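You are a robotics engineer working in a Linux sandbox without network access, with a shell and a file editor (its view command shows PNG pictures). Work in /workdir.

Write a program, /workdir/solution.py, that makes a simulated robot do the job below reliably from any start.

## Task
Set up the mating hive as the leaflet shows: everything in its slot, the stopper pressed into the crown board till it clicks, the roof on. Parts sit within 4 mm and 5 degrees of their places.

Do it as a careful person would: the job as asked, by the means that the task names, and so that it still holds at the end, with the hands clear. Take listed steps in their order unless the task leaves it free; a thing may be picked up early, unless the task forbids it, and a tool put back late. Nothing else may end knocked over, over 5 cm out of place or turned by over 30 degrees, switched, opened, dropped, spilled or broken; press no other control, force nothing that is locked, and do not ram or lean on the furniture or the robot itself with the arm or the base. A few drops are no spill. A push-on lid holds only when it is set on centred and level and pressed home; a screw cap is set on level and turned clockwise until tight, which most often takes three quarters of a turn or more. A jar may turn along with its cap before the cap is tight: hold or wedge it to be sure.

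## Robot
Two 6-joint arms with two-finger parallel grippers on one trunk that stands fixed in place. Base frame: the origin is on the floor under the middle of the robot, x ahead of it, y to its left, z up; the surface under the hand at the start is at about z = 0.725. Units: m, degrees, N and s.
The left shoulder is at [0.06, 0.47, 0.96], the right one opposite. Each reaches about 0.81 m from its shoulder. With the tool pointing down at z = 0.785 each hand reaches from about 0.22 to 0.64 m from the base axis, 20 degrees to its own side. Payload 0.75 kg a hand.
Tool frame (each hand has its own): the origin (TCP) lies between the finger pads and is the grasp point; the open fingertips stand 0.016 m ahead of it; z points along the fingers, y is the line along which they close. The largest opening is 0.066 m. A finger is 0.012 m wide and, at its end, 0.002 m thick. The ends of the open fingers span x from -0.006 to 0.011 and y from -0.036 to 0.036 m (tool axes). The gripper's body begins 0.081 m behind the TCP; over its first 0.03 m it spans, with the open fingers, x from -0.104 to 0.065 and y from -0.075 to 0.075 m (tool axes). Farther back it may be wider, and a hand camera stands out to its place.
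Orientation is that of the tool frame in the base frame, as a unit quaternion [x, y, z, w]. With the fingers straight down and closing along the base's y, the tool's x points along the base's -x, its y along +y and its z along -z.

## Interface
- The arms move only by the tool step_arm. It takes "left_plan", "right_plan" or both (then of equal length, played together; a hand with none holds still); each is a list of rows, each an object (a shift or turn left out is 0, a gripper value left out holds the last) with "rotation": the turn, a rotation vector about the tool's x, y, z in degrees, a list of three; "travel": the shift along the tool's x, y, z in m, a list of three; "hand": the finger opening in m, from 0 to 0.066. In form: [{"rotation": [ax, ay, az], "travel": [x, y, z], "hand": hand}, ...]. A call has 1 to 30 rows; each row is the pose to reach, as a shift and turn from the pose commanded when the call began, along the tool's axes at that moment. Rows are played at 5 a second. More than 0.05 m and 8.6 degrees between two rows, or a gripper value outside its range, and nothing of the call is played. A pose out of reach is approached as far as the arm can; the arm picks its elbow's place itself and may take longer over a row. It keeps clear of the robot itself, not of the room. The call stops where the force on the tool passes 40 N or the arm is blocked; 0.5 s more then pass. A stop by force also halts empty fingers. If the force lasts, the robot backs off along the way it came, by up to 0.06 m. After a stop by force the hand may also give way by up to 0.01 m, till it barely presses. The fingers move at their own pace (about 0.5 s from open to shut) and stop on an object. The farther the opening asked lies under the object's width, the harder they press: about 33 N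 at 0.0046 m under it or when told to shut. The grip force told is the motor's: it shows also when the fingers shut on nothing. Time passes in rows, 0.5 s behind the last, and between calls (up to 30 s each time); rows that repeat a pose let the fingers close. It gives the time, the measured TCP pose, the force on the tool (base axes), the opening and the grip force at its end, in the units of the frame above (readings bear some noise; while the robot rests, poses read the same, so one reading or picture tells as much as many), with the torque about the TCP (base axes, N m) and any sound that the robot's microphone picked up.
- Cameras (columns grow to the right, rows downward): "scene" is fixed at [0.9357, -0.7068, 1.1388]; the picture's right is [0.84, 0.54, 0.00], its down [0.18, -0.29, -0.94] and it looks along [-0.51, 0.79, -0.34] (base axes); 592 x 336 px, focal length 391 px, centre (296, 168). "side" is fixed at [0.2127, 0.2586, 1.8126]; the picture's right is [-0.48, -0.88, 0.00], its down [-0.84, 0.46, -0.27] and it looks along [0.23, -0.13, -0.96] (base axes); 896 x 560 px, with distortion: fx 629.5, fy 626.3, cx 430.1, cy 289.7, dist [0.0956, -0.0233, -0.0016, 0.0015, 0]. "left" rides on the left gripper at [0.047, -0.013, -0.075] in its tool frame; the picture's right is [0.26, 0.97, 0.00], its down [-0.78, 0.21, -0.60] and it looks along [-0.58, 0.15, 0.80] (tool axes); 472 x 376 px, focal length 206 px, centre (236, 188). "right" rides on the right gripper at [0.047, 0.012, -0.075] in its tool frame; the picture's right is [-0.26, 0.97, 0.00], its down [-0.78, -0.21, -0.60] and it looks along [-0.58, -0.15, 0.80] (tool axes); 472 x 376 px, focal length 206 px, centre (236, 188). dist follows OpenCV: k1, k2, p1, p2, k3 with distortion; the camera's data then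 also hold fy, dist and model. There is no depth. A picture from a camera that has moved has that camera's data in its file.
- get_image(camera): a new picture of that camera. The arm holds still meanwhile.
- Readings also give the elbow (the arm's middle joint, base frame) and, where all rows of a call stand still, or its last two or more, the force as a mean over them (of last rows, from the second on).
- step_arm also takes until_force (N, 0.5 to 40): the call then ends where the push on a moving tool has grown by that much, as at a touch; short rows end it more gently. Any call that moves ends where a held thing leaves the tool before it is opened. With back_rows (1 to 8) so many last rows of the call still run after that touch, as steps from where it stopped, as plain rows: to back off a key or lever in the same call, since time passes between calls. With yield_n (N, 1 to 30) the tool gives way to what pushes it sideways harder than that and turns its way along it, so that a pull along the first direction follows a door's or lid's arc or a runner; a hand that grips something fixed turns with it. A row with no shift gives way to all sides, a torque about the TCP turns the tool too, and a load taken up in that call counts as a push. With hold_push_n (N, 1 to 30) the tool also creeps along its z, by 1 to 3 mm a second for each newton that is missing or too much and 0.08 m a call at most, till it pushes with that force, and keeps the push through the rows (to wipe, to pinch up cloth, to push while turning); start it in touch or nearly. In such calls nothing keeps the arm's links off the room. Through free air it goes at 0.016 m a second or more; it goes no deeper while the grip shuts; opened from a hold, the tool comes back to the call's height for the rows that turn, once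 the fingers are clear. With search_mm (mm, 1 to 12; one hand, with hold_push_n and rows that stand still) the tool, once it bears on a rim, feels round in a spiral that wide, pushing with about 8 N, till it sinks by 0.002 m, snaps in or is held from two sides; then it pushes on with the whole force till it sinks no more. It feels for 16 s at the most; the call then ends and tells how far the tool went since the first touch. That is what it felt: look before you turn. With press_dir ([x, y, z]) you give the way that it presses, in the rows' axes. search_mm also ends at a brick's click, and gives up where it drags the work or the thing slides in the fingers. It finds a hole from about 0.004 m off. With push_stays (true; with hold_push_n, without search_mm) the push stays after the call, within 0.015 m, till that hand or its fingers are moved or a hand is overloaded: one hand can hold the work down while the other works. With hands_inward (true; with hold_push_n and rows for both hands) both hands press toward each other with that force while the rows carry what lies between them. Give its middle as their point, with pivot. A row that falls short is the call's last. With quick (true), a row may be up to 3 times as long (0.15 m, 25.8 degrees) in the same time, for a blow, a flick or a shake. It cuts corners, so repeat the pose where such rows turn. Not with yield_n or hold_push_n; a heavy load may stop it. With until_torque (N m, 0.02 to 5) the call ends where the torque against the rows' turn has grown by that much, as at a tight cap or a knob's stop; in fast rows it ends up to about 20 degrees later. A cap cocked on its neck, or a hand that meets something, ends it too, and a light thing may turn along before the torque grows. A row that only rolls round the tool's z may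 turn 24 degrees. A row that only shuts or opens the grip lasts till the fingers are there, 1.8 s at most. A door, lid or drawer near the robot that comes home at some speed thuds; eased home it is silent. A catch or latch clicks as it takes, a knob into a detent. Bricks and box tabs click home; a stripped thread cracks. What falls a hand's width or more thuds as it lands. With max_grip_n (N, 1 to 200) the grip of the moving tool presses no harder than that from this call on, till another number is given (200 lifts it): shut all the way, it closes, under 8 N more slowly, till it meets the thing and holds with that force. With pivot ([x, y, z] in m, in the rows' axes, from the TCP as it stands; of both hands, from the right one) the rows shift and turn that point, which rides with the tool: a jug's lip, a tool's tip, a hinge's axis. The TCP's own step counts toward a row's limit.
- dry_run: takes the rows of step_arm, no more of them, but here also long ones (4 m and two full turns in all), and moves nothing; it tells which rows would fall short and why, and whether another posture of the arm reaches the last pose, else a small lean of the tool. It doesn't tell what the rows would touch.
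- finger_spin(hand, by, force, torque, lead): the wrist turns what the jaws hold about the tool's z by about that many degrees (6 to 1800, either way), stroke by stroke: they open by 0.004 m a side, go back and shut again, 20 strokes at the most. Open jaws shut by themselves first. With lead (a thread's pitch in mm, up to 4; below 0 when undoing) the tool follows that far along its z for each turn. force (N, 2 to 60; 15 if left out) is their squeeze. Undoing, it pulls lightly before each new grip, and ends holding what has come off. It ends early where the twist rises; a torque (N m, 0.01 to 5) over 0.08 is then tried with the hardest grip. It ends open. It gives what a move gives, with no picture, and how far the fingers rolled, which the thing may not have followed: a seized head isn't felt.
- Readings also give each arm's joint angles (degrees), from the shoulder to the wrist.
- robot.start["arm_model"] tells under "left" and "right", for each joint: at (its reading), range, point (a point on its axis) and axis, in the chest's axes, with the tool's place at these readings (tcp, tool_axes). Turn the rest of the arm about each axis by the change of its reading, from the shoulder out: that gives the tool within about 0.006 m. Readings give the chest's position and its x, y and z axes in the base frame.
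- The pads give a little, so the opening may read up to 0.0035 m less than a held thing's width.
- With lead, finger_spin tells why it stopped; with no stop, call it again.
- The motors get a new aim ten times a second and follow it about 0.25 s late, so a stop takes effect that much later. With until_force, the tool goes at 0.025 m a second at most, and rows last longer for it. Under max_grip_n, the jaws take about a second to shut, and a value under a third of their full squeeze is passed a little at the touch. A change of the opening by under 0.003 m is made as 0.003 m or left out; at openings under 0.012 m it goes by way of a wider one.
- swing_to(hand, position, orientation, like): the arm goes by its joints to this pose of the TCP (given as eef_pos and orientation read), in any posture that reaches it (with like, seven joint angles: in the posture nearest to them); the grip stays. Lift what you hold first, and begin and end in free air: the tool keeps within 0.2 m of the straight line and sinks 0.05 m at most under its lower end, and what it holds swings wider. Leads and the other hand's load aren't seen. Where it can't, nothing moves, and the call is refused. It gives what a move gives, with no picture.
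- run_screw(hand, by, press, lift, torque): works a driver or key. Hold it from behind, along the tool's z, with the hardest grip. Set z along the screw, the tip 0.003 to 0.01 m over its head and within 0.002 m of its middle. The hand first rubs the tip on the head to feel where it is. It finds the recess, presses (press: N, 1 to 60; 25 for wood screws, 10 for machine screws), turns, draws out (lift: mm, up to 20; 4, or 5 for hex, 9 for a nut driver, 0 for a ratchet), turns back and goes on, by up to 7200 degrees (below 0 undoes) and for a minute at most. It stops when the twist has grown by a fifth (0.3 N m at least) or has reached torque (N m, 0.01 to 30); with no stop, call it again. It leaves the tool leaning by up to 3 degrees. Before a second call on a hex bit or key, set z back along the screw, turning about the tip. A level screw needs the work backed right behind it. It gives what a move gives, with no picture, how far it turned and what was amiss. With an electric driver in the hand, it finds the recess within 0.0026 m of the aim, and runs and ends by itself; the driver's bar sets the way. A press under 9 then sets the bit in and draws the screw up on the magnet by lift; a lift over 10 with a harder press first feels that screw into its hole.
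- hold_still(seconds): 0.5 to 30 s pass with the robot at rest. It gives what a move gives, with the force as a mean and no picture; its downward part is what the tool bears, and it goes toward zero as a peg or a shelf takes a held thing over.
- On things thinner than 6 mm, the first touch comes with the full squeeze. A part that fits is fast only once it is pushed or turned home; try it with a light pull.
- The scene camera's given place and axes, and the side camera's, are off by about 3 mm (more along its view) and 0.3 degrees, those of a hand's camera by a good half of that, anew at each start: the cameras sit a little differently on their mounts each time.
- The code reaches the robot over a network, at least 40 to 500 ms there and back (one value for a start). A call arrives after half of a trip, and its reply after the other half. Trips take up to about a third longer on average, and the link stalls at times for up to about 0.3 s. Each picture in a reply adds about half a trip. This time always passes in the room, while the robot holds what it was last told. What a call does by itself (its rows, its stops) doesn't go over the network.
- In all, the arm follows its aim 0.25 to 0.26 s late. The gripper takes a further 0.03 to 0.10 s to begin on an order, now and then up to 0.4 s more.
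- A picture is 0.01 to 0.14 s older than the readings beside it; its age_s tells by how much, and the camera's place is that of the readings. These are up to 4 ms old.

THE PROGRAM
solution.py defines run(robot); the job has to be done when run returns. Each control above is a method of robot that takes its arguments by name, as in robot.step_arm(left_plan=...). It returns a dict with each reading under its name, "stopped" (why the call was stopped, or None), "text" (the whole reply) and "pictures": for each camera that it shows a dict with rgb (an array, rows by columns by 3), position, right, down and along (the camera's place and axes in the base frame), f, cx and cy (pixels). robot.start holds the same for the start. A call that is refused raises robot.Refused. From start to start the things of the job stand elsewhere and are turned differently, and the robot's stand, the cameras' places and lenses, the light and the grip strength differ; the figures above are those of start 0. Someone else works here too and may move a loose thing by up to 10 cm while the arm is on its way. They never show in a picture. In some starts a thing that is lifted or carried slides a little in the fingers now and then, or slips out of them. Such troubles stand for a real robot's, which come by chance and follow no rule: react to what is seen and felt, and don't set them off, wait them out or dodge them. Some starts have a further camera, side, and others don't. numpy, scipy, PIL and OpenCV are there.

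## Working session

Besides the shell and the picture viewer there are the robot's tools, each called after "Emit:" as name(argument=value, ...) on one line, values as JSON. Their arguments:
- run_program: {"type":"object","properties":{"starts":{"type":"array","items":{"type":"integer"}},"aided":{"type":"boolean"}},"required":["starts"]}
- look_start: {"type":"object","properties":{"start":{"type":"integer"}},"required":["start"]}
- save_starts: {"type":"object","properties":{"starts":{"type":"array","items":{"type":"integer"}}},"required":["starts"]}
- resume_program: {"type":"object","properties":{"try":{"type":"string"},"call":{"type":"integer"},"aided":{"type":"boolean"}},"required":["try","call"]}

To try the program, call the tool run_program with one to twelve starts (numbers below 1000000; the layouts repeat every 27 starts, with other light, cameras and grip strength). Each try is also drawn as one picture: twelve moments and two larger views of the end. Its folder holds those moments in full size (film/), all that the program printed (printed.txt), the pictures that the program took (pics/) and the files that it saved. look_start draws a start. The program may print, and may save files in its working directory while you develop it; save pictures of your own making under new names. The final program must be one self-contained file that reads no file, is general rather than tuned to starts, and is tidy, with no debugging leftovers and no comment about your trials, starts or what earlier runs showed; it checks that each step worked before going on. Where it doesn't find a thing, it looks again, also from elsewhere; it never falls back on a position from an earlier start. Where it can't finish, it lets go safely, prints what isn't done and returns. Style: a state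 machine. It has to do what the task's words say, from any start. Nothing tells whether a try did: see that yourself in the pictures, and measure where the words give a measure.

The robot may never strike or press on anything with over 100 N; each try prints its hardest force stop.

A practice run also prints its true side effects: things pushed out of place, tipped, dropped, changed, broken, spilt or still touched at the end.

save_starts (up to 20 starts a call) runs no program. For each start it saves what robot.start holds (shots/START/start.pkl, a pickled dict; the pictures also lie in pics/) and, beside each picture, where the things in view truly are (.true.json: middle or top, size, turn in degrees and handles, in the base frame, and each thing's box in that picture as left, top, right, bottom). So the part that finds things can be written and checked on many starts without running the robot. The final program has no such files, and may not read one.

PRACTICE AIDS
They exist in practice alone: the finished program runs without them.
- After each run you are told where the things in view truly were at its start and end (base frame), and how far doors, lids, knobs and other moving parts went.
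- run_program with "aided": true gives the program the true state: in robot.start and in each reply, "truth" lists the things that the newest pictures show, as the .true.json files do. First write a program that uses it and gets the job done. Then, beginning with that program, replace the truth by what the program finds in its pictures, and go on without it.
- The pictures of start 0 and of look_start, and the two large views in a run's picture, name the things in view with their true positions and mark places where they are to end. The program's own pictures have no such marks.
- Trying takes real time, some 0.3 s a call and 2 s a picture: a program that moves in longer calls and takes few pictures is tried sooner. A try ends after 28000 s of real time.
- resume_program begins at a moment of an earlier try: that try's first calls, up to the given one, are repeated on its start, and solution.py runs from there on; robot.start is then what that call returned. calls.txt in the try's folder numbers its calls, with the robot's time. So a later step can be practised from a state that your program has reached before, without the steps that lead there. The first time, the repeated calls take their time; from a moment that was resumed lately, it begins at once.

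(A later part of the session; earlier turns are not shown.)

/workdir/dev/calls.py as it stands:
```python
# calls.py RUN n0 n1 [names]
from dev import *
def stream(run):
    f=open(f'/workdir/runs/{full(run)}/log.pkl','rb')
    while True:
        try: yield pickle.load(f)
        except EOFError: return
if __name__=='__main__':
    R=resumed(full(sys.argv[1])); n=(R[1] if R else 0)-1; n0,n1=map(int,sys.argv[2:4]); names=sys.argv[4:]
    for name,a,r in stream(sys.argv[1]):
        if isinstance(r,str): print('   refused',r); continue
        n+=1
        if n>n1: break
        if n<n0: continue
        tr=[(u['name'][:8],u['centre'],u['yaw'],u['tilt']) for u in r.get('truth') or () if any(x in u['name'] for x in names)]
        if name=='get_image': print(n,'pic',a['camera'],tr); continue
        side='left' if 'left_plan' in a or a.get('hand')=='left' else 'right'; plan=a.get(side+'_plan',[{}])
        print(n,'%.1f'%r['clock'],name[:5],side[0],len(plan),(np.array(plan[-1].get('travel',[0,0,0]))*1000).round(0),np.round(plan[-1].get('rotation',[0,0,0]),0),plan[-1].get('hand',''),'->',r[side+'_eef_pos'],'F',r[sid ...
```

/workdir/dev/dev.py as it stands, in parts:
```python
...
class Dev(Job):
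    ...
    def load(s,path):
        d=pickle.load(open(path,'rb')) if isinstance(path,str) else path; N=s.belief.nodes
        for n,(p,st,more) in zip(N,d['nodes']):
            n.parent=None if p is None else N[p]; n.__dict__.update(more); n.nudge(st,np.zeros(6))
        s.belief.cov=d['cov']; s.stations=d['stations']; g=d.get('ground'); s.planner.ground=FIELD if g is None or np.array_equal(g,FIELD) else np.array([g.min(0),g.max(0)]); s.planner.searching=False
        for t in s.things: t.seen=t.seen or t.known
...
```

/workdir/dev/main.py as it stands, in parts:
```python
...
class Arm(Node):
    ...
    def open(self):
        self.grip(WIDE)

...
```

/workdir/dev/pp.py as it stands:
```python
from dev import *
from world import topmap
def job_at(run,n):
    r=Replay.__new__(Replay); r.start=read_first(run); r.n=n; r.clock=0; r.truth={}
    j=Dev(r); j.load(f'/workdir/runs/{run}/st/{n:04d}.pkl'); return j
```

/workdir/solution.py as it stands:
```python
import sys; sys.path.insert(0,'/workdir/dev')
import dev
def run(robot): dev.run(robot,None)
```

View /workdir/runs/054_start1025/film.png

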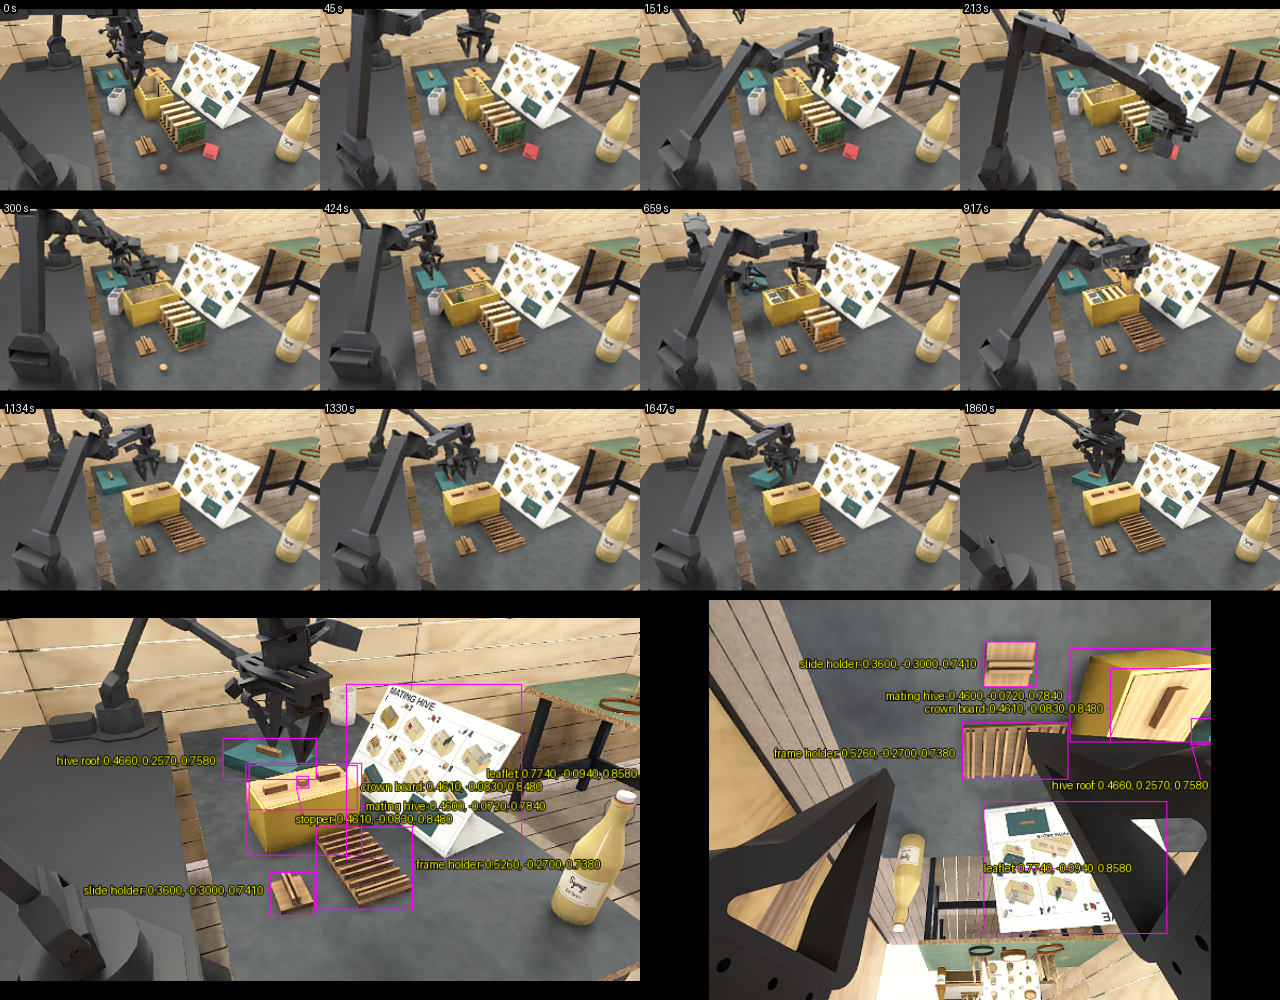

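```bash
cd /workdir/dev; cat src/b_things.py; python calls.py 054_start1032 72 90; cat ovs.sh; ls ../runs/054_start1032/pics | sed -n 25,45p | tr '\n' ' '
```

```text
# ------------------------------------------------------------------ the things

# Brightness, redness and blueness (see features) of each material beyond those of the table,
# on faces that look up and on faces that look sideways.
COLOURS = {
    "table": ((0, 0, 0), (0, 0, 0)),
    "yellow": ((0.58, 0.12, -0.7), (0.3, 0.28, -1.05)),
    "pine": ((0.37, 0.19, -0.35), (0.25, 0.28, -0.5)),
    "ply": ((0.47, 0.28, -0.48), (0.1, 0.38, -0.6)),
    "beech": ((0.33, 0.3, -0.44), (0, 0.36, -0.55)),
    "walnut": ((0, 0.29, -0.37), (-0.2, 0.39, -0.57)),
    "cream": ((0.55, 0.11, -0.25), (0.28, 0.23, -0.42)),
    "comb": ((0.45, 0.36, -0.85), (0.02, 0.45, -0.87)),
    "cork": ((0.44, 0.28, -0.47), (0.05, 0.34, -0.53)),
    "white": ((0.63, 0.04, -0.03), (0.36, 0.08, -0.14)),
    "paper": ((0.65, 0.04, -0.04), (0.6, 0.04, -0.04)),
    "fondant": ((0.35, 0.07, -0.24), (0.35, 0.07, -0.24)),
    "green": ((0.15, -0.45, -0.22), (-0.18, -0.35, -0.3)),
    "red": ((0.25, 1.16, -0.56), (0.05, 1.23, -0.63)),
    "teal": ((0.06, -0.43, 0.18), (-0.21, -0.36, 0.11)),
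    "dark": ((-0.32, 0.13, -0.17), (-0.36, 0.16, -0.24)),
    "hole": ((-0.09, 0.09, -0.11), (-0.09, 0.09, -0.11)),
}
TABLE_LOOK = np.array([2.72, -0.04, 0.03])
LOOKS = TABLE_LOOK + np.array(list(COLOURS.values()))
GLARING = TABLE_LOOK[0] + 0.22
MATERIAL = {name: i for i, name in enumerate(COLOURS)}
HUE_DOUBT = np.array([{"table": 0.5, "dark": 0.9, "hole": 0.8}.get(name, 0.15) for name in COLOURS])


def outermost(points):
    """The few points that span most of the convex hull."""
    ways = np.vstack([CORNERS * weights for weights in ((1, 1, 1), (4, 1, 1), (1, 4, 1), (1, 1, 4))])
    return points[np.unique((points @ ways.T).argmax(0))]


class Shape:
    """A solid of boxes (x0, x1, y0, y1, z0, z1, material) and upright cones
    (r0, r1, z0, z1, material), given in mm, with points along its edges."""
    STEP = 2.5 * MM

    def __init__(self, boxes, cones=(), solid=None):
        spans = np.array([b[:6] for b in boxes], float).reshape(-1, 3, 2) * MM
        self.lo, self.hi = spans.min(2), spans.max(2)
        self.material = np.array([MATERIAL[b[6]] for b in boxes], int)
        self.cones = [(*np.array(c[:4]) * MM, MATERIAL[c[4]]) for c in cones]
        self.solid = Boxes.of(solid or boxes)
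        points, ways = (np.vstack(x) for x in zip(*self.edges()))
        first = np.sort(np.unique(points.round(4), axis=0, return_index=True)[1])
        self.points, self.ways = points[first], ways[first]
        self.low, self.high = self.points.min(0), self.points.max(0)
        self.middle = (self.low + self.high) / 2
        self.materials = {*self.material, *(c[4] for c in self.cones)} - {MATERIAL["dark"], MATERIAL["hole"]}
        self.hull = outermost(self.points if cones and not boxes else self.solid.corners().reshape(-1, 3))

    def edges(self):
        axes = np.eye(3)
        for lo, hi in zip(self.lo, self.hi):
            for a in range(3):
                n = int((hi[a] - lo[a]) / self.STEP + 0.5)
                u, v = axes[(a + 1) % 3], axes[(a + 2) % 3]
                for corner in (0 * u, u, v, u + v):
                    p = lo + (hi - lo) * (corner + np.outer((np.arange(n) + 0.5) / max(n, 1), axes[a]))
                    around = np.sort([self.filling(p + 2e-5 * w) for w in (u + v, u - v, v - u, -u - v)], 0)
                    count = (around > 0).sum(0)
                    keep = (count % 2 == 1) | ((count == 2) & (around[2] != around[3]))
                    yield p[keep], np.tile(axes[a], (keep.sum(), 1))
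        out = np.array([rz(a)[:3, 0] for a in range(0, 360, 5)])
        for r0, r1, z0, z1, _ in self.cones:
            foot, top = r0 * out + z0 * axes[2], r1 * out + z1 * axes[2]
            for rim in (foot, top):
                yield rim[::2], np.cross(axes[2], out[::2])
            for z in np.arange(z0 + self.STEP, z1, self.STEP):
                yield foot + (top - foot) * (z - z0) / (z1 - z0), unit(top - foot)

    def skin(self, count=300):
        """Points spread evenly over the outside, with their normals and materials."""
        spots, size = np.outer(np.arange(count), (0.8567, 0.7339, 0.6287, 0.5386)) % 1, self.high - self.low
        side = np.searchsorted(np.cumsum(np.tile(1 / size, 2)), spots[:, 3] * 2 * (1 / size).sum())
        found = []
        for spot, way in zip(self.low + size * spots[:, :3], np.vstack([np.eye(3), -np.eye(3)])[side]):
            _, (far,), (stuff,), (normal,) = self.cast(spot + way, -way[None])
            if far < 2 and stuff in self.materials:
                found.append((spot + way * (1 - far), normal, stuff))
        return map(np.array, zip(*found))

    def filling(self, p):
        inside = np.all((p[:, None] > self.lo) & (p[:, None] < self.hi), 2)
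        return (inside * self.material).max(1, initial=0)

    def cast(self, o, d):
        """Which of the unit rays d from o hit, and distance, material and normal for these."""
        r = 1 / np.where(np.abs(d) < 1e-9, 1e-9, d)
        a, b = (self.low - MM - o) * r, (self.high + MM - o) * r
        near = np.flatnonzero(np.maximum(np.minimum(a, b).max(1), 0) < np.maximum(a, b).min(1))
        d, r = d[near], r[near].astype(np.float32)
        far, material, normal = np.full(len(d), np.inf), np.zeros(len(d), int), np.zeros((len(d), 3))
        if len(self.lo) and len(d):
            lo, hi = (self.lo - o).astype(np.float32), (self.hi - o).astype(np.float32)
            ends = [(lo[:, k] * r[:, k, None], hi[:, k] * r[:, k, None]) for k in range(3)]
            enter = [np.minimum(*e) for e in ends]
            first = np.maximum(np.maximum(enter[0], enter[1]), enter[2])
            last = np.minimum(np.minimum(np.maximum(*ends[0]), np.maximum(*ends[1])), np.maximum(*ends[2]))
            first = np.where((first < last) & (first > 0), first, np.inf)
            box, rows = first.argmin(1), np.arange(len(d))
            axis = np.argmax([e[rows, box] for e in enter], 0)
            far[:], material[:] = first[rows, box], self.material[box]
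            normal[rows, axis] = -np.sign(d[rows, axis])
        for r0, r1, z0, z1, stuff in self.cones if len(d) else ():
            slope = (r1 - r0) / (z1 - z0)
            radius = r0 + slope * (o[2] - z0)
            A = d[:, 0] ** 2 + d[:, 1] ** 2 - (slope * d[:, 2]) ** 2
            B = d[:, :2] @ o[:2] - radius * slope * d[:, 2]
            root = B * B - A * (o[:2] @ o[:2] - radius ** 2)
            wall = (-B - np.sqrt(np.maximum(root, 0))) / np.where(np.abs(A) < 1e-9, 1e-9, A)
            p = o + d * wall[:, None]
            hits = [(wall, (root > 0) & (p[:, 2] > z0) & (p[:, 2] < z1), unit(p * [1, 1, 0]))]
            for rim, z, sign in ((r0, z0, -1), (r1, z1, 1)):
                cap = (z - o[2]) * r[:, 2]
                inside = np.linalg.norm(o[:2] + d[:, :2] * cap[:, None], axis=1) < rim
                hits.append((cap, inside, np.tile([0, 0, sign], (len(d), 1))))
            for distance, hit, n in hits:
                hit = hit & (distance > 0) & (distance < far)
                far[hit], material[hit], normal[hit] = distance[hit], stuff, n[hit]
        return near, far, material, normal


def both(box, axis):
    """A box and its mirror image along the axis."""
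    return [box, tuple(-v if i // 2 == axis else v for i, v in enumerate(box))]


FRAME_SLOTS = (-85, -50, -15, 20)
RACK_SLOTS = (-84, -40, 4, 48)
RACK_END_SLOT = 90
PORCH = -40


def hive_shape():
    walls = both((-119, 119, 60, 66, 0, 118, "yellow"), 1) + both((113, 119, -60, 60, 0, 118, "yellow"), 0)
    liner = both((105, 113, -60, 60, 0, 112, "pine"), 0) + [(-105, 105, -52, 52, 0, 12, "pine")]
    for box in ((-105, 43, 52, 60, 0, 102), (49, 105, 52, 60, 0, 112), (49, 54, 47, 52, 0, 100)):
        liner += both((*box, "pine"), 1)
    ends = [-105] + [x + side for x in FRAME_SLOTS for side in (-10, 10)] + [43]
    for x0, x1 in zip(ends[::2], ends[1::2]):
        liner += both((x0, x1, 52, 60, 102, 112, "pine"), 1)
    porch = (both((26, 32, -71.4, -66, 12, 44, "pine"), 0) + both((19, 32, -75.3, -71.4, 12, 44, "pine"), 0)
             + [(-36, 36, -88, -66, 4, 12, "pine"), (-16, 16, -66.1, -66, 14, 25.5, "dark")])
    return Shape(walls + liner + [(x0 + PORCH, x1 + PORCH, *rest) for x0, x1, *rest in porch])


def rack_shape():
    rails = [(x + side * 10.2, x + side * 15.4) for x in RACK_SLOTS for side in (1, -1)]
    rails += [(RACK_END_SLOT + side * 3, RACK_END_SLOT + side * 8.6) for side in (1, -1)]
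    return Shape([(-107, 107, -60, 60, 0, 12, "walnut")] + [(*x, -57, 57, 12, 26, "walnut") for x in rails])


def slide_shape():
    body = [(-25, 25, 0, 3.4, 0, 56, "red"), (-8, 8, -18, 0, 39, 56, "red")]
    return Shape(body + [(k * 4.5 - 1, k * 4.5 + 1, -0.05, 3.45, 3.5, 16, "dark") for k in range(-3, 4)], solid=body)


HIVE, RACK, SLIDE = hive_shape(), rack_shape(), slide_shape()
EXCLUDER = Shape([(-2, 2, -59, 59, 0, 98, "green")])
FEEDER = Shape(both((21.5, 24.5, -51, 51, 0, 97, "white"), 0) + both((-21.5, 21.5, 48, 51, 0, 97, "white"), 1)
               + [(-21.5, 21.5, -4, 4, 62, 97, "white"), (-21.5, 21.5, -48, 48, 3, 62, "fondant"),
                  (-21.5, 21.5, -48, 48, 0, 3, "white")])
FRAME = Shape([(-9, 9, -59, 59, 79, 88, "cream"), (-8.9, 8.9, -41, 41, 6, 79, "comb"), (-9, 9, -41, 41, 0, 6, "cream")]
              + both((-9, 9, 41, 47, 0, 79, "cream"), 1), solid=[(-9, 9, -59, 59, 79, 88), (-9, 9, -47, 47, 0, 79)])
CROWN = Shape([(-112, 112, -59, 59, 0, 6, "ply")] + both((40, 95, -8.6, 8.6, 6, 23, "beech"), 0), [(12, 12, 6, 6.05, "hole")])
STOPPER = Shape([], [(11.5, 13.3, 0, 22, "cork")], solid=[(-12, 12, -12, 12, 0, 22)])
ROOF = Shape([(-126.3, 126.3, -73.3, 73.3, 0, 45.6, "teal"), (-44.5, 44.5, -9.7, 9.7, 45.6, 65.2, "beech")])
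HOLDER = Shape([(-32.5, 32.5, -40, 40, 0, 11.5, "beech")] + both((2.7, 8.4, -37, 37, 11.5, 32, "beech"), 0))
LEAFLET = Shape([(-210, 210, 0, 3, 0, 297, "paper")])
72 255.5 step_ l 20 [-111. -199. -100.] [  17.  -12. -126.]  -> [0.3751, 0.2466, 1.0143] F [4.9, -2.5, -0.5] w 0.066 0.1 [] 
73 260.4 step_ l 19 [115. -84. -77.] [ 13.   2. -98.]  -> [0.3342, 0.3852, 1.0894] F [1.1, 0.9, -0.9] w 0.066 0.0 [] 
74 264.7 step_ r 17 [-333.  170. -260.] [-15. -40. -22.]  -> [0.3143, 0.0101, 1.0733] F [-2.0, -3.6, -1.7] w 0.049 33.0 [] 
75 270.3 step_ l 23 [ -64. -236.  -32.] [ 51. -52.  68.]  -> [0.3131, 0.1421, 1.1287] F [0.2, 0.7, 2.0] w 0.066 0.0 [] 
76 pic left []
77 pic right []
78 273.8 step_ l 3 [0 0 0] [0 0 0] 0.027 -> [0.3131, 0.1411, 1.1287] F [-0.3, 1.3, -0.1] w 0.0269 0.0 [] 
79 276.6 step_ l 9 [-2.  6. 77.] [-0. -0.  0.]  -> [0.3011, 0.0723, 1.0975] F [-2.6, 3.6, -1.2] w 0.0269 0.1 [] 
80 pic left []
81 pic right []
82 279.9 step_ l 4 [-2. -4. -7.] [-0. -0.  0.]  -> [0.303, 0.0742, 1.0978] F [3.3, -3.1, -0.7] w 0.0269 0.1 [] 
83 282.0 step_ l 6 [ 3.  6. 24.] [ 0.  0. -0.]  -> [0.3088, 0.0614, 1.092] F [-1.5, 7.1, 1.1] w 0.0269 0.0 [] 
84 283.9 step_ l 5 [ 5. -7.  4.] [ 1.  0. -1.]  -> [0.3076, 0.0619, 1.0896] F [1.0, 6.3, 3.5] w 0.0269 0.3 [] 
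85 285.9 step_ l 5 [-6. -2.  2.] [ 0. -0.  1.]  -> [0.3067, 0.0597, 1.0928] F [-2.1, 8.5, 1.8] w 0.0269 0.0 [] 
86 287.9 step_ l 5 [ -6.  11. -29.] [-1. -1.  1.]  -> [0.3103, 0.0697, 1.096] F [2.7, -2.5, -1.2] w 0.0269 0.1 [] 
87 290.2 step_ l 7 [-19.   0.  -8.] [-0. -0. -0.]  -> [0.3118, 0.0703, 1.1154] F [0.5, -1.3, -2.9] w 0.0269 0.1 [] 
88 292.1 step_ l 5 [-9. -1. -3.] [0. 0. 0.]  -> [0.3109, 0.0706, 1.1241] F [0.6, -0.5, -1.4] w 0.0269 0.1 [] 
89 pic right []
90 298.3 step_ l 22 [ 151.  -32. -281.] [-52.  54. -68.]  -> [0.3374, 0.388, 1.0924] F [1.9, -0.3, 0.3] w 0.0269 0.1 [] 
#!/bin/bash
# ovs.sh RUN scale n...
r=$(ls -d /workdir/runs/$1* | head -1); s=$2; shift; shift
python3 - "$r" "$s" "$@" <<'P'
import sys,glob,cv2,numpy as np
r,s=sys.argv[1],float(sys.argv[2]); T=[]
for n in sys.argv[3:]:
    f=sorted(glob.glob(f'{r}/ov/{int(n.split("_")[0]):04d}_{n.split("_")[1] if "_" in n else ""}*'))[0]; im=cv2.imread(f)
    for k in range(im.shape[1]//944):
        t=cv2.resize(im[:,944*k:944*k+944],None,fx=s,fy=s,interpolation=cv2.INTER_AREA); cv2.putText(t,n,(5,20),0,.7,(0,255,255),2); T.append(t)
c=min(len(T),int(1500/(944*s)))
while len(T)%c: T.append(T[0]*0)
cv2.imwrite('/workdir/v/a.png',np.vstack([np.hstack(T[i:i+c]) for i in range(0,len(T),c)]))
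P
029_right.json 029_right.png 032_right.json 032_right.png 037_right.json 037_right.png 040_right.json 040_right.png 043_right.json 043_right.png 045_right.json 045_right.png 048_right.json 048_right.png 050_right.json 050_right.png 053_right.json 053_right.png 056_left.json 056_left.png 059_left.json 
```

```bash
cd /workdir/dev; cat src/a_geometry.py | sed -n 1,259p
```

```text
"""Sets up the mating hive as its leaflet shows.

The hand cameras find every thing by fitting the edges of its known shape. A Kalman filter
holds the poses of the things together with the errors of the arms' joint readings. A state
machine stands the hive within reach, then picks, seats and checks each part in its turn.
"""
import math
import re
from collections import Counter, namedtuple
from contextlib import suppress
from itertools import product

import cv2
import numpy as np
from scipy.sparse.csgraph import dijkstra
from scipy.spatial.transform import Rotation

MM = 0.001
TABLE = 0.725
EYE = np.eye(4)


# ------------------------------------------------------------------ geometry

def unit(v):
    v = np.asarray(v, float)
    return v / (np.linalg.norm(v, axis=-1, keepdims=True) + 1e-12)


def pose(p=(0, 0, 0), R=None):
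    T = np.eye(4)
    T[:3, 3] = p
    if R is not None:
        T[:3, :3] = R
    return T


def shift(x=0, y=0, z=0):
    """A translation given in mm."""
    return pose((x * MM, y * MM, z * MM))


def turn(axis, degrees):
    return pose(R=cv2.Rodrigues(unit(axis) * math.radians(degrees))[0])


def rx(degrees):
    return turn((1, 0, 0), degrees)


def ry(degrees):
    return turn((0, 1, 0), degrees)


def rz(degrees):
    return turn((0, 0, 1), degrees)


def inv(T):
    out = np.zeros_like(T)
    out[..., :3, :3] = np.swapaxes(T[..., :3, :3], -1, -2)
    out[..., :3, 3:] = -out[..., :3, :3] @ T[..., :3, 3:]
    out[..., 3, 3] = 1
    return out


def apply(T, points):
    return np.asarray(points) @ np.swapaxes(T[..., :3, :3], -1, -2) + (T[:3, 3] if T.ndim == 2 else T[..., None, :3, 3])


def step_pose(step):
    """The pose for a step: a shift in m, then a rotation vector in radians."""
    return pose(step[:3], cv2.Rodrigues(np.array(step[3:], float))[0])


def step_poses(steps):
    """step_pose for many steps at once."""
    out = np.tile(EYE, (len(steps), 1, 1))
    out[:, :3, :3], out[:, :3, 3] = Rotation.from_rotvec(steps[:, 3:]).as_matrix(), steps[:, :3]
    return out


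def step_between(A, B):
    D = inv(A) @ B
    return np.r_[D[:3, 3], cv2.Rodrigues(D[:3, :3])[0].ravel()]


def angle_between(A, B):
    return math.degrees(np.linalg.norm(step_between(A, B)[3:]))


def adjoint(T):
    """Carries a small step from the axes of T to those that T is given in."""
    R = T[:3, :3]
    return np.block([[R, np.cross(T[:3, 3], R.T).T], [np.zeros((3, 3)), R]])


def spread(x, y, z, about_x, about_y, about_z):
    """Standard deviations of a pose, from mm and degrees."""
    return np.diag([x * MM, y * MM, z * MM, *np.radians([about_x, about_y, about_z])])


def camera_pose(picture):
    u, _, v = np.linalg.svd(np.array([picture["right"], picture["down"], picture["along"]], float).T)
    return pose(picture["position"], u @ v)


CORNERS = np.array([(x, y, z) for x in (-1, 1) for y in (-1, 1) for z in (-1, 1)], float)


class Boxes:
    """Oriented boxes: a pose and three half sizes each."""

    def __init__(self, poses, halves):
        self.poses, self.halves = np.reshape(poses, (-1, 4, 4)), np.reshape(halves, (-1, 3))

    @classmethod
    def of(cls, spans):
        """From rows (x0, x1, y0, y1, z0, z1) in mm."""
        spans = np.array([s[:6] for s in spans], float).reshape(-1, 3, 2) * MM
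        return cls([pose(c) for c in spans.mean(2)], np.ptp(spans, axis=2) / 2)

    def __add__(self, other):
        return Boxes(np.vstack([self.poses, other.poses]), np.vstack([self.halves, other.halves]))

    def moved(self, T):
        return Boxes(T @ self.poses, self.halves)

    def corners(self):
        return apply(self.poses, CORNERS * self.halves[:, None])

    def gaps(self, poses, others, far=0.04):
        """The least gap to the others, up to far, with these boxes at each of the poses."""
        placed = np.reshape(poses, (-1, 1, 4, 4)) @ self.poses
        out = np.full(len(placed), far)
        back = inv(others.poses)
        radius = np.linalg.norm(self.halves, axis=1)
        for first in range(0, len(placed), 100):
            mine = placed[first:first + 100]
            local = np.abs(apply(back, mine[..., :3, 3].reshape(-1, 3))) - others.halves[:, None]
            near = np.linalg.norm(np.maximum(local, 0), axis=2).reshape(len(back), len(mine), -1) < radius + far
            b, n, a = np.nonzero(near)
            np.minimum.at(out, n + first, separation(back[b] @ mine[n, a], others.halves[b], self.halves[a]))
        return out

    def hide(self, origins, targets):
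        """Whether a box lies between each origin and its target."""
        back = inv(self.poses)
        a, b = apply(back, origins), apply(back, targets)
        d = np.where(np.abs(b - a) < 1e-9, 1e-9, b - a)
        one, two = (-self.halves[:, None] - a) / d, (self.halves[:, None] - a) / d
        enter, leave = np.minimum(one, two).max(2), np.maximum(one, two).min(2)
        return ((enter < leave) & (leave > 0) & (enter < 0.98)).any(0)


def separation(T, a, b):
    """Separating axis gaps between boxes a at the origin and boxes b at the poses T."""
    R, t = T[:, :3, :3], T[:, :3, 3]
    A = np.abs(R)
    best = np.maximum((np.abs(t) - a - (A * b[:, None]).sum(2)).max(1),
                      (np.abs((R * t[:, :, None]).sum(1)) - b - (A * a[:, :, None]).sum(1)).max(1))
    for i in range(3):
        j, k = (i + 1) % 3, (i + 2) % 3
        apart = np.abs(t[:, k, None] * R[:, j] - t[:, j, None] * R[:, k])
        reach = (a[:, j, None] * A[:, k] + a[:, k, None] * A[:, j]
                 + np.roll(b, -1, 1) * np.roll(A[:, i], -2, 1) + np.roll(b, -2, 1) * np.roll(A[:, i], -1, 1))
        length = np.sqrt(np.maximum(1 - R[:, i] ** 2, 1e-9))
        best = np.maximum(best, np.where(length > 0.05, (apart - reach) / length, -1).max(1))
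    return best


# ------------------------------------------------------------------ the robot's build

UPPER_ARM = np.array([0.06, 0, 0.3])
FOREARM, WRIST_TO_TOOL = 0.3, 0.1997
JOINT_AXES = np.eye(3)[[2, 1, 1, 2, 1, 2]]
JOINT_OFFSETS = np.array([(0, 0, 0), (0, 0, 0), UPPER_ARM, (0, 0, FOREARM), (0, 0, 0), (0, 0, 0)])
JOINT_LOW = np.array([-120, -85, 20, -125, 8, -174])
JOINT_HIGH = np.array([120, 71.5, 160, 125, 125, 174])
LEEWAY_SCALE = np.array([1, 3, 1, 1, 1.5, 1.5])
DOWN = ry(180)

# Cross sections of a finger in mm: tool z, x from and to, inner and outer face.
FINGER = np.array([(16, -1, 8, 0, 2.5), (-5, -8, 13, 0.5, 9), (-30, -19, 20, 2, 17),
                   (-45, -25, 26, 3, 26), (-55, -25, 26, 3.5, 27), (-81, -22, 18, 4, 26)])
PALM = Boxes.of([(-29, 29, -77, 77, -112, -74), (0, 66, -29, 29, -112, -69),
                 (-105, 0, -33, 33, -150, -77), (-45, 45, -40, 40, -200, -112)])
FOREARM_BOX = Boxes.of([(-40, 40, -45, 45, -40, 320)])
UPPER_ARM_BOX = Boxes.of([(-40, 80, -55, 55, 0, 330)])
TRUNK = Boxes.of([(-150, 176, -650, 650, 700, 842), (-400, -40, -380, 380, 842, 2000),
                  (-30, 150, -560, -380, 842, 890), (-30, 150, 380, 560, 842, 890)])
TABLE_TOP = Boxes.of([(0, 1500, -1000, 1000, 600, TABLE / MM)])


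def links(shoulder, q):
    """The frames of the six joints and of the tool, for one set of joint angles (degrees) or many."""
    q = np.radians(q)
    frames, T = [], pose(shoulder)
    for k, (offset, axis) in enumerate(zip(JOINT_OFFSETS, JOINT_AXES)):
        a, b = (0, 1) if axis[2] else (2, 0)
        joint = np.zeros((*q.shape[:-1], 4, 4)) + pose(offset)
        joint[..., a, a] = joint[..., b, b] = np.cos(q[..., k])
        joint[..., b, a], joint[..., a, b] = np.sin(q[..., k]), -np.sin(q[..., k])
        T = T @ joint
        frames.append(T)
    return np.stack(frames + [T @ pose((0, 0, WRIST_TO_TOOL))], -3)


def jacobian(shoulder, q):
    """The step of the tool for a radian at each joint."""
    frames = inv(links(shoulder, q)[-1]) @ links(shoulder, q)[:-1]
    axes = (frames[:, :3, :3] @ JOINT_AXES[:, :, None])[:, :, 0]
    return np.c_[np.cross(frames[:, :3, 3], axes), axes].T


def joints_for(shoulder, T):
    """Joint angles with the elbow up and the wrist bent down, for one tool pose or many."""
    R = T[..., :3, :3]
    w = T[..., :3, 3] - R[..., 2] * WRIST_TO_TOOL - shoulder
    upper, far = np.linalg.norm(UPPER_ARM), np.linalg.norm(w, axis=-1)
    lean = np.arctan2(np.hypot(w[..., 0], w[..., 1]), w[..., 2])
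    waist = np.arctan2(w[..., 1], w[..., 0])
    split = (upper ** 2 - FOREARM ** 2) / far
    lift = lean - np.arccos(np.clip((far + split) / (2 * upper), -1, 1)) - math.atan2(UPPER_ARM[0], UPPER_ARM[2])
    pitch = lean + np.arccos(np.clip((far - split) / (2 * FOREARM), -1, 1))
    c, s, cp, sp = (f(a)[..., None] for a in (waist, pitch) for f in (np.cos, np.sin))
    ahead, y = c * R[..., 0, :] + s * R[..., 1, :], c * R[..., 1, :] - s * R[..., 0, :]
    x, z = cp * ahead - sp * R[..., 2, :], sp * ahead + cp * R[..., 2, :]
    return np.degrees(np.stack([waist, lift, pitch - lift, np.arctan2(y[..., 2], x[..., 2]),
                                np.arccos(np.clip(z[..., 2], -1, 1)), np.arctan2(z[..., 1], -z[..., 0])], -1))


def leeway(shoulder, T):
    """Roughly the degrees left to the nearest joint limit; below zero where the pose is out of reach."""
    q = joints_for(shoulder, T)
    far = np.linalg.norm(T[..., :3, 3] - T[..., :3, 2] * WRIST_TO_TOOL - shoulder, axis=-1)
    beyond = np.maximum(far - np.linalg.norm(UPPER_ARM) - FOREARM, 0) / MM
    return (np.minimum(q - JOINT_LOW, JOINT_HIGH - q) * LEEWAY_SCALE).min(-1) - beyond


def finger_section(z):
    return [np.interp(-z, -FINGER[:, 0], FINGER[:, k]) for k in range(1, 5)]


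def gripper(opening):
    """The boxes of a gripper in its tool frame."""
    cuts, spans = (16, 12, 7, 1, -6, -17, -32, -81), []
    for ahead, behind in zip(cuts, cuts[1:]):
        x0, x1, _, outer = finger_section(max(behind + 1, -55))
        inner = finger_section(ahead)[2]
        spans += [(x0, x1, s * (opening / 2 / MM + inner), s * (opening / 2 / MM + outer), behind, ahead) for s in (1, -1)]
    return Boxes.of(spans) + PALM


def finger_hulls(opening):
    """Convex pieces of both fingers in the tool frame, eight corners each."""
    rings = np.array([[[(x, s * (opening / 2 / MM + y), z) for x in (x0, x1) for y in (y0, y1)]
                       for z, x0, x1, y0, y1 in FINGER] for s in (1, -1)]) * MM
    return np.concatenate([rings[:, :-1], rings[:, 1:]], 2).reshape(-1, 8, 3)
```

```bash
cd /workdir/dev; ls ../runs/054_start1032/ov | sed -n 20,40p | tr '\n' ' '; ./ovs.sh 054_start1032 0.75 77 81 89
```

```text
0026_m.jpg 0028_m.jpg 0028_sslide.jpg 0030_m.jpg 0032_m.jpg 0034_m.jpg 0034_sstoppe.jpg 0036_m.jpg 0038_m.jpg 0038_sholder.jpg 0040_m.jpg 0043_m.jpg 0048_m.jpg 0050_m.jpg 0058_m.jpg 0060_m.jpg 0062_m.jpg 0071_m.jpg 0077_m.jpg 0081_m.jpg 0089_m.jpg 
```

View /workdir/v/a.png

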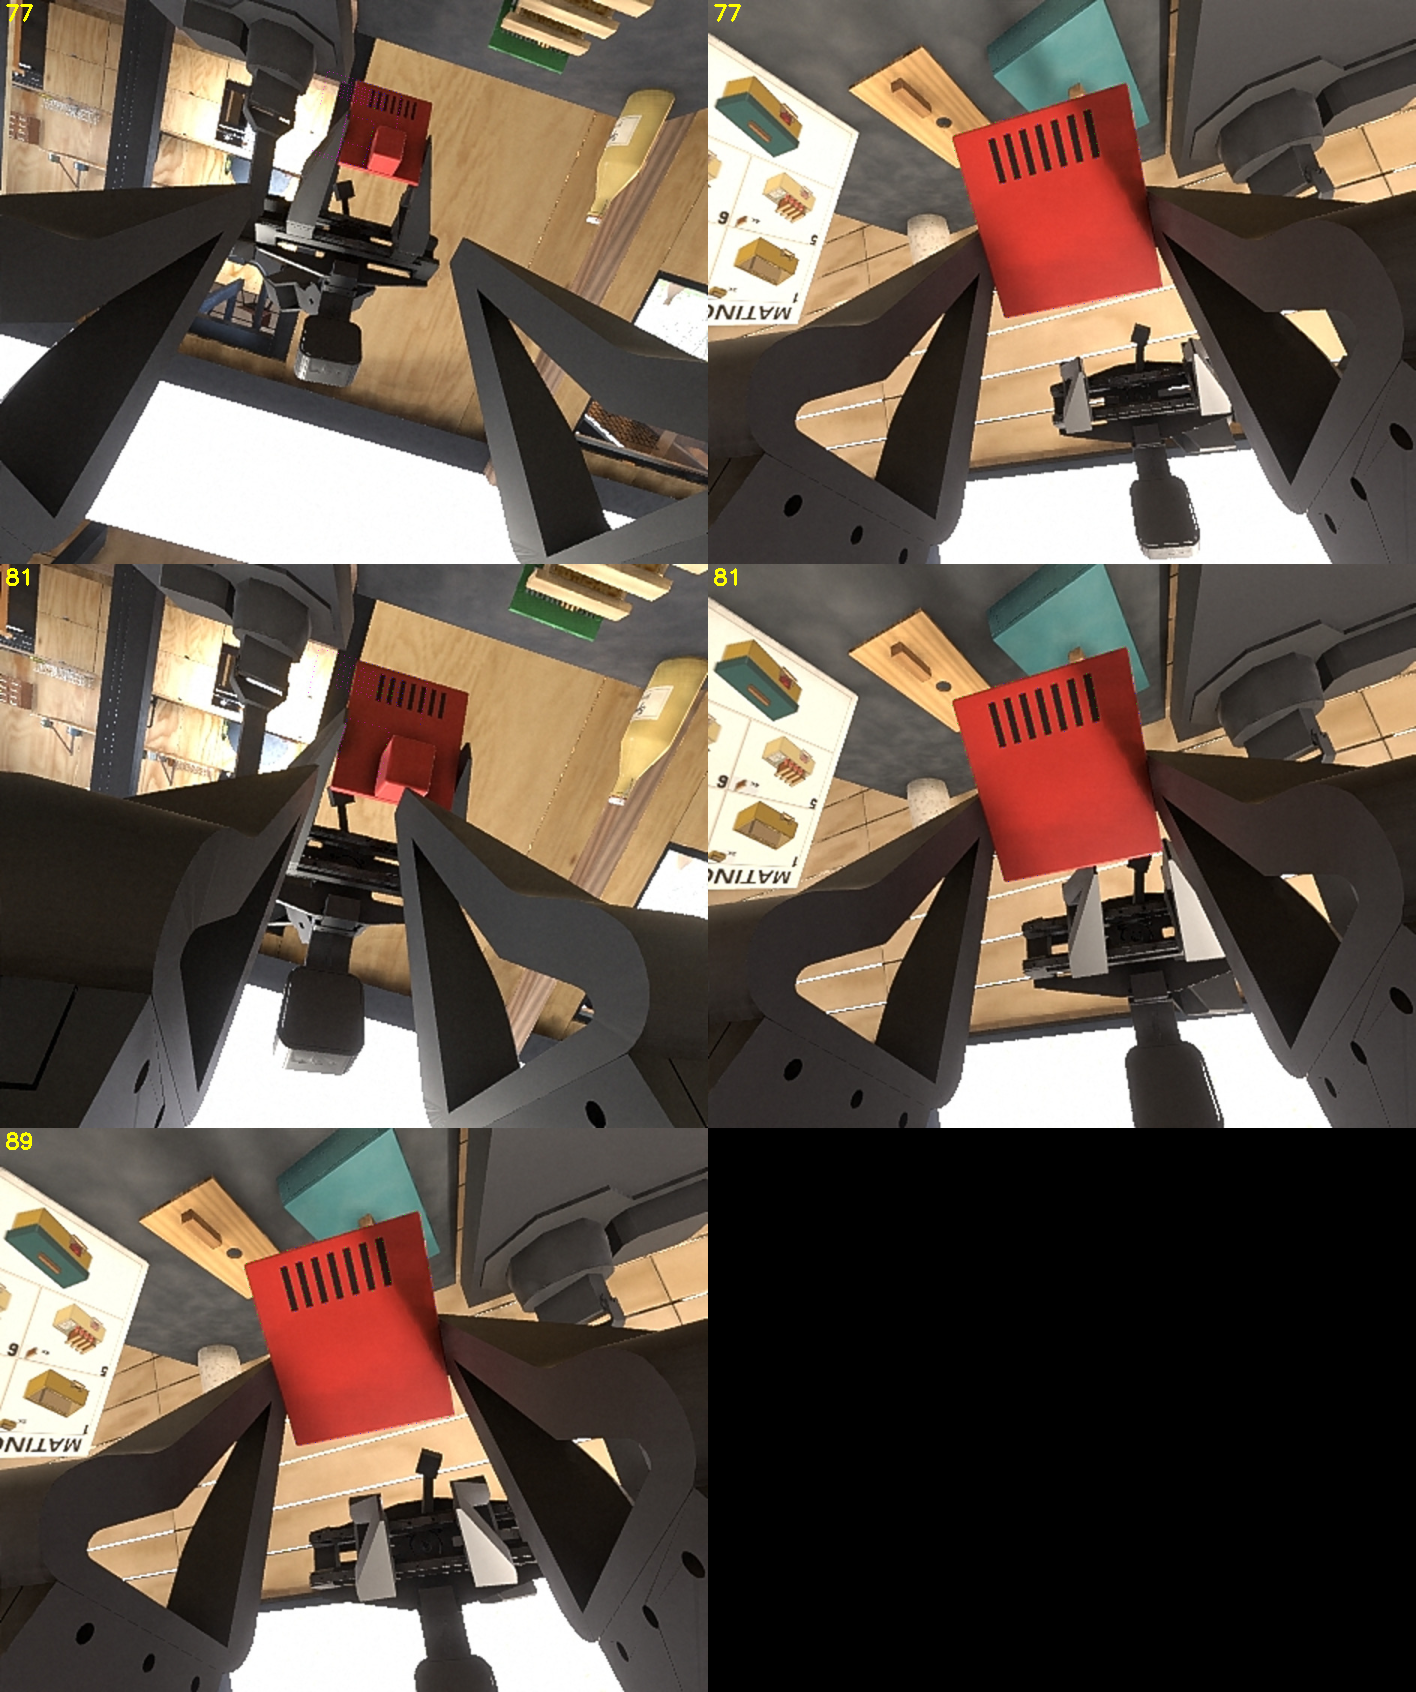

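```bash
cd /workdir/dev; cat calls.py | head -30; cat > q2.py <<'E'
from pp import *
import pickle,glob
np.set_printoptions(precision=1,suppress=True,linewidth=200)
run='054_start1032'
C=pickle.load(open(f'/workdir/runs/{run}/calls.pkl','rb')) if glob.glob(f'/workdir/runs/{run}/calls.pkl') else None
print(glob.glob(f'/workdir/runs/{run}/*'))
E
python q2.py; sed -n 1,200p dev.py
```

```text
# calls.py RUN n0 n1 [names]
from dev import *
def stream(run):
    f=open(f'/workdir/runs/{full(run)}/log.pkl','rb')
    while True:
        try: yield pickle.load(f)
        except EOFError: return
if __name__=='__main__':
    R=resumed(full(sys.argv[1])); n=(R[1] if R else 0)-1; n0,n1=map(int,sys.argv[2:4]); names=sys.argv[4:]
    for name,a,r in stream(sys.argv[1]):
        if isinstance(r,str): print('   refused',r); continue
        n+=1
        if n>n1: break
        if n<n0: continue
        tr=[(u['name'][:8],u['centre'],u['yaw'],u['tilt']) for u in r.get('truth') or () if any(x in u['name'] for x in names)]
        if name=='get_image': print(n,'pic',a['camera'],tr); continue
        side='left' if 'left_plan' in a or a.get('hand')=='left' else 'right'; plan=a.get(side+'_plan',[{}])
        print(n,'%.1f'%r['clock'],name[:5],side[0],len(plan),(np.array(plan[-1].get('travel',[0,0,0]))*1000).round(0),np.round(plan[-1].get('rotation',[0,0,0]),0),plan[-1].get('hand',''),'->',r[side+'_eef_pos'],'F',r[side+'_ft_force'],'w',r[side+'_width'],r[side+'_grasp_force'],tr,(r['stopped'] or '')[:60])
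['/workdir/runs/054_start1032/log.txt', '/workdir/runs/054_start1032/film', '/workdir/runs/054_start1032/cases', '/workdir/runs/054_start1032/calls.txt', '/workdir/runs/054_start1032/solution.py', '/workdir/runs/054_start1032/ov', '/workdir/runs/054_start1032/snaps.pkl', '/workdir/runs/054_start1032/printed.txt', '/workdir/runs/054_start1032/pics', '/workdir/runs/054_start1032/log.pkl', '/workdir/runs/054_start1032/st', '/workdir/runs/054_start1032/film.png']
"""Development harness: logs, overlays, replay."""
import os
os.environ.setdefault('OMP_NUM_THREADS','1'); os.environ.setdefault('OPENBLAS_NUM_THREADS','1')
import sys, time, pickle, traceback, glob, re
sys.path.insert(0,'/workdir/dev')
import main
from main import *
from world import true_pose, NAMES
np.set_printoptions(precision=2,suppress=True,linewidth=200)
def _print(*a):
    print(*a)
    if isinstance(a[-1],ValueError): traceback.print_exc(file=sys.stdout)
main.print=_print
class Logged:
    def __init__(s,r):
        s.t0=time.time(); s.r=r; s.start=r.start; s.Refused=r.Refused; s.n=0; s.clock=0; s.truth={}; s.f=open('log.pkl','wb'); s.put('start',{},r.start)
    def put(s,name,a,rep):
        pickle.dump((name,a,rep),s.f); s.f.flush()
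        if isinstance(rep,dict):
            s.clock=rep.get('clock',s.clock)
            if name!='get_image': s.last=rep
            if rep.get('truth'): s.truth=rep['truth']
    def __getattr__(s,name):
        def f(**a):
            try: rep=getattr(s.r,name)(**a)
            except s.Refused as e: s.put(name,a,str(e)); raise
            s.n+=1; s.put(name,a,rep)
            if time.time()-s.t0>3000: raise TimeoutError('dev limit')
            if name!='get_image':
                extra=[l for l in rep['text'].split('\n') if l.strip() and not l.startswith(('clock','left_','right_','chest','left joints allow','right joints allow','stops so far'))]
                if extra: print('   [%d] %s'%(s.n,' | '.join(extra)[:400]))
            return rep
        return f
def read_log(run):
    f=open(f'/workdir/runs/{run}/log.pkl','rb'); out=[]
    while True:
        try: out.append(pickle.load(f))
        except EOFError: return out
def read_first(run): return pickle.load(open(f'/workdir/runs/{run}/log.pkl','rb'))[2]
class Replay:
    class Refused(Exception): pass
    def __init__(s,run): s.L=read_log(run); s.start=s.L[0][2]; s.i=0; s.n=0; s.clock=0; s.truth={}
    def __getattr__(s,name):
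        def f(**a):
            s.i+=1
            if s.i>=len(s.L): raise SystemExit('end of log')
            n,b,rep=s.L[s.i]
            if n!=name or set(a)!=set(b) and name!='get_image' or a.get('camera')!=b.get('camera'): raise SystemExit(f'diverged at {s.i}: {name} {list(a)} vs {n} {list(b)}')
            if isinstance(rep,str): raise s.Refused(rep)
            s.n+=1; s.clock=rep.get('clock',s.clock)
            if name!='get_image': s.last=rep
            if rep.get('truth'): s.truth=rep['truth']
            return rep
        return f
def overlay(job,pictures,things,tag,k=2):
    ims=[]; dots=[]
    for p in pictures[:4]:
        im=cv2.resize(p.rgb,None,fx=k,fy=k,interpolation=cv2.INTER_CUBIC)
        for t in things:
            o=Outline(p,t,list(dict.fromkeys(job.known()+[t])),900)
            if not len(o.points): continue
            score,at=o.profile(3.5,0.5); v=(score*np.exp(-0.5*at**2)).max(1)
            for u,x in zip((p.project(apply(t.world,o.points))+.5)*k-.5,v): im[int(round(u[1])),int(round(u[0]))]=(0,255,0) if x>.45 else (0,0,255) if x>.15 else (255,0,255)
        ims.append(im)
    os.makedirs('ov',exist_ok=True); cv2.imwrite(f'ov/{job.robot.n:04d}_{tag}.jpg',np.hstack(ims)[...,::-1],[1,92,cv2.IMWRITE_JPEG_SAMPLING_FACTOR,cv2.IMWRITE_JPEG_SAMPLING_FACTOR_444])
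def short(t): return t.name.replace('comb frame ','fr').split()[-1][:6]
def vs_truth(job,things):
    out=[]
    for t in things:
        c=[u for u in job.robot.truth or () if t.name.startswith(u['name'])]
        if c and t.name!='leaflet':
            u=min(c,key=lambda u:np.linalg.norm(u['centre']-t.centre())); T=t.world
            out.append('%s%s y%+.0f t%.0f/%.0f'%(short(t),((t.centre()-u['centre'])*1000).round(0),(math.degrees(math.atan2(T[1,0],T[0,0]))-u['yaw']+90)%180-90,math.degrees(math.acos(min(1,T[2,2]))),u['tilt']))
    return ' '.join(out)
class Dev(Job):
    def say(s,*a): print('%4d %5.0fs'%(s.robot.n,s.robot.clock),*a,flush=True)
    depth=0
    def match(s,pictures,things):
        if not s.depth: s.snap(pictures,things)
        t0=time.process_time(); s.depth+=1; lost=super().match(pictures,things); s.depth-=1
        if s.depth: return lost
        f=s.fit; txt=' '.join('%s %.2f/%.0f'%(short(t),f.share[t],f.due[t]) for t in f.things if f.due[t]>1)
        held=[t for t in things if t in s.parts and (isinstance(t.parent,Arm) or t.parent is s.hive) and s.hive in things and t is s.part]
        for t in held:
            g=min(t.goals,key=lambda g:angle_between(g,inv(s.hive.world)@t.world)); e=step_between(g,inv(s.hive.world)@t.world)
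            txt+=' | off %s %s'%((g[:3,:3]@e[:3]*1000).round(1),np.degrees(g[:3,:3]@e[3:]).round(1))
        s.say('match',''.join(p.camera.arm.name[0] for p in pictures),txt,'LOST '+str([t.name for t in lost]) if lost else '','%.1fs'%(time.process_time()-t0),vs_truth(s,things[:2]))
        overlay(s,pictures,things,'m'); return lost
    def case(s,thing,pictures):
        os.makedirs('cases',exist_ok=True)
        P=[(dict(rgb=p.rgb,f=p.f[0],cx=p.centre[0]+.5,cy=p.centre[1]+.5),s.arms.index(p.camera.arm),p.camera.read,p.hidden,p.truth) for p in pictures]
        pickle.dump((s.data(),s.things.index(thing),P),open('cases/%04d_%s.pkl'%(s.robot.n,short(thing)),'wb'))
    def spot(s,thing,pictures,*more,**kw):
        if thing.tumbles and len(pictures)>1: s.case(thing,pictures)
        t0=time.process_time(); ok=super().spot(thing,pictures,*more,**kw)
        if ok or len(pictures)>1: s.say('spot',thing.name,len(pictures),ok,'%.2f/%.0f'%(s.fit.share[thing],s.fit.due[thing]) if ok else '',thing.centre().round(3),'%.1fs'%(time.process_time()-t0),vs_truth(s,[thing]) if ok else '')
        if ok: overlay(s,list({p:0 for p,t in s.fit.pairs}),s.family(thing),'s'+short(thing))
        return ok
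    def lower(s,arm,T,points,*a):
        ok=super().lower(arm,T,points,*a)
        s.say('   lower',ok,((arm.T-T)[:3,3]*1000).round(1),'miss %.1f'%(arm.miss(T,points)*1000),'F',s.robot.last.get(arm.name+'_ft_force')); return ok
    def take(s,arm,thing,grip):
        T=thing.world@grip.T
        s.say('take',arm.name,thing.name,'tilt %.0f'%math.degrees(math.acos(np.clip(-T[2,2],-1,1))),'q',joints_for(arm.shoulder,T).round(0),'w %.1f'%(grip.width*1000)); super().take(arm,thing,grip); s.say('   width %.1f'%(arm.width*1000))
    def choose(s):
        if not getattr(s,'told',0): s.told=1; s.say('ALL',vs_truth(s,s.known()),[a.error for a in s.arms])
        s.dump(); return super().choose()
    def photo(s,arm):
        p=super().photo(arm); p.n=s.robot.n; p.truth=s.robot.truth; return p
    def snap(s,pictures,things):
        with open('snaps.pkl','ab') as f: pickle.dump(dict(s.data(),n=s.robot.n,pics=[p.n for p in pictures],things=[s.things.index(t) for t in things],part=s.part and s.things.index(s.part)),f)
    def dump(s): os.makedirs('st',exist_ok=True); pickle.dump(s.data(),open(f'st/{s.robot.n:04d}.pkl','wb'))
    def data(s):
        idx=lambda n:None if n is None else s.belief.nodes.index(n)
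        d={'nodes':[(idx(n.parent),n.state(),{k:getattr(n,k) for k in ('known','seen','tumbles','placed','bias','way','aim','aim_is_exact','opening','read','width') if hasattr(n,k)}) for n in s.belief.nodes],'cov':s.belief.cov,'stations':s.stations,'ground':s.planner.ground}
        return d
    def load(s,path):
        d=pickle.load(open(path,'rb')) if isinstance(path,str) else path; N=s.belief.nodes
        for n,(p,st,more) in zip(N,d['nodes']):
            n.parent=None if p is None else N[p]; n.__dict__.update(more); n.nudge(st,np.zeros(6))
        s.belief.cov=d['cov']; s.stations=d['stations']; g=d.get('ground'); s.planner.ground=FIELD if g is None or np.array_equal(g,FIELD) else np.array([g.min(0),g.max(0)]); s.planner.searching=False
        for t in s.things: t.seen=t.seen or t.known
class Surveyor(Dev):
    def survey(s):
        s.look_round(SURVEY); s.say('ALL',vs_truth(s,s.known()),[a.error for a in s.arms]); s.dump()
def survey(robot):
    out=sys.stdout; sys.stdout=open('log.txt','w'); Surveyor(Logged(robot)).run(); sys.stdout.close(); sys.stdout=out
def run(robot,resume=None):
    out=sys.stdout; sys.stdout=open('log.txt','w',buffering=1)
    try: run_(robot,resume)
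    finally: sys.stdout.close(); sys.stdout=out
    L=open('log.txt').read().split('\n'); c=Counter(re.sub(r'[0-9.]{3,}','',l)[:70] for l in L if l.startswith(('Trouble','Not done','The hive is','Traceback')))
    print('; '.join('%s x%d'%kv for kv in c.items()),'|',L[-2][:160])
def run_(robot,resume=None):
    t0=time.time()
    if resume:
        class R:
            start=dict(robot.start,**{k:v for k,v in read_first(resume[0]).items() if k not in('truth',)})
            def __getattr__(s,n): return getattr(robot,n)
        r=Logged(R()); job=Dev(r); job.load(f'/workdir/runs/{resume[0]}/st/{resume[1]:04d}.pkl'); r.n=resume[1]
    else: r=Logged(robot); job=Dev(r)
    try: job.run()
    except Exception: traceback.print_exc(file=sys.stdout)
    job.say('END placed',[short(p) for p in job.parts if p.placed],'real %.0fs'%(time.time()-t0))
def full(run): return os.path.basename(sorted(glob.glob(f'/workdir/runs/{run}*'))[0])
def resumed(run):
    m=re.search(r"\('(\w+)',(\d+)\)",open(f'/workdir/runs/{run}/solution.py').read()); return m and (m[1],int(m[2]))
if __name__=='__main__':
    os.system('rm -rf /tmp/rp'); os.makedirs('/tmp/rp'); os.chdir('/tmp/rp'); name=full(sys.argv[1]); r=Replay(name); job=Dev(r); R=resumed(name)
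    if R: job.load(f'/workdir/runs/{R[0]}/st/{R[1]:04d}.pkl'); r.n=R[1]
    job.run()
```

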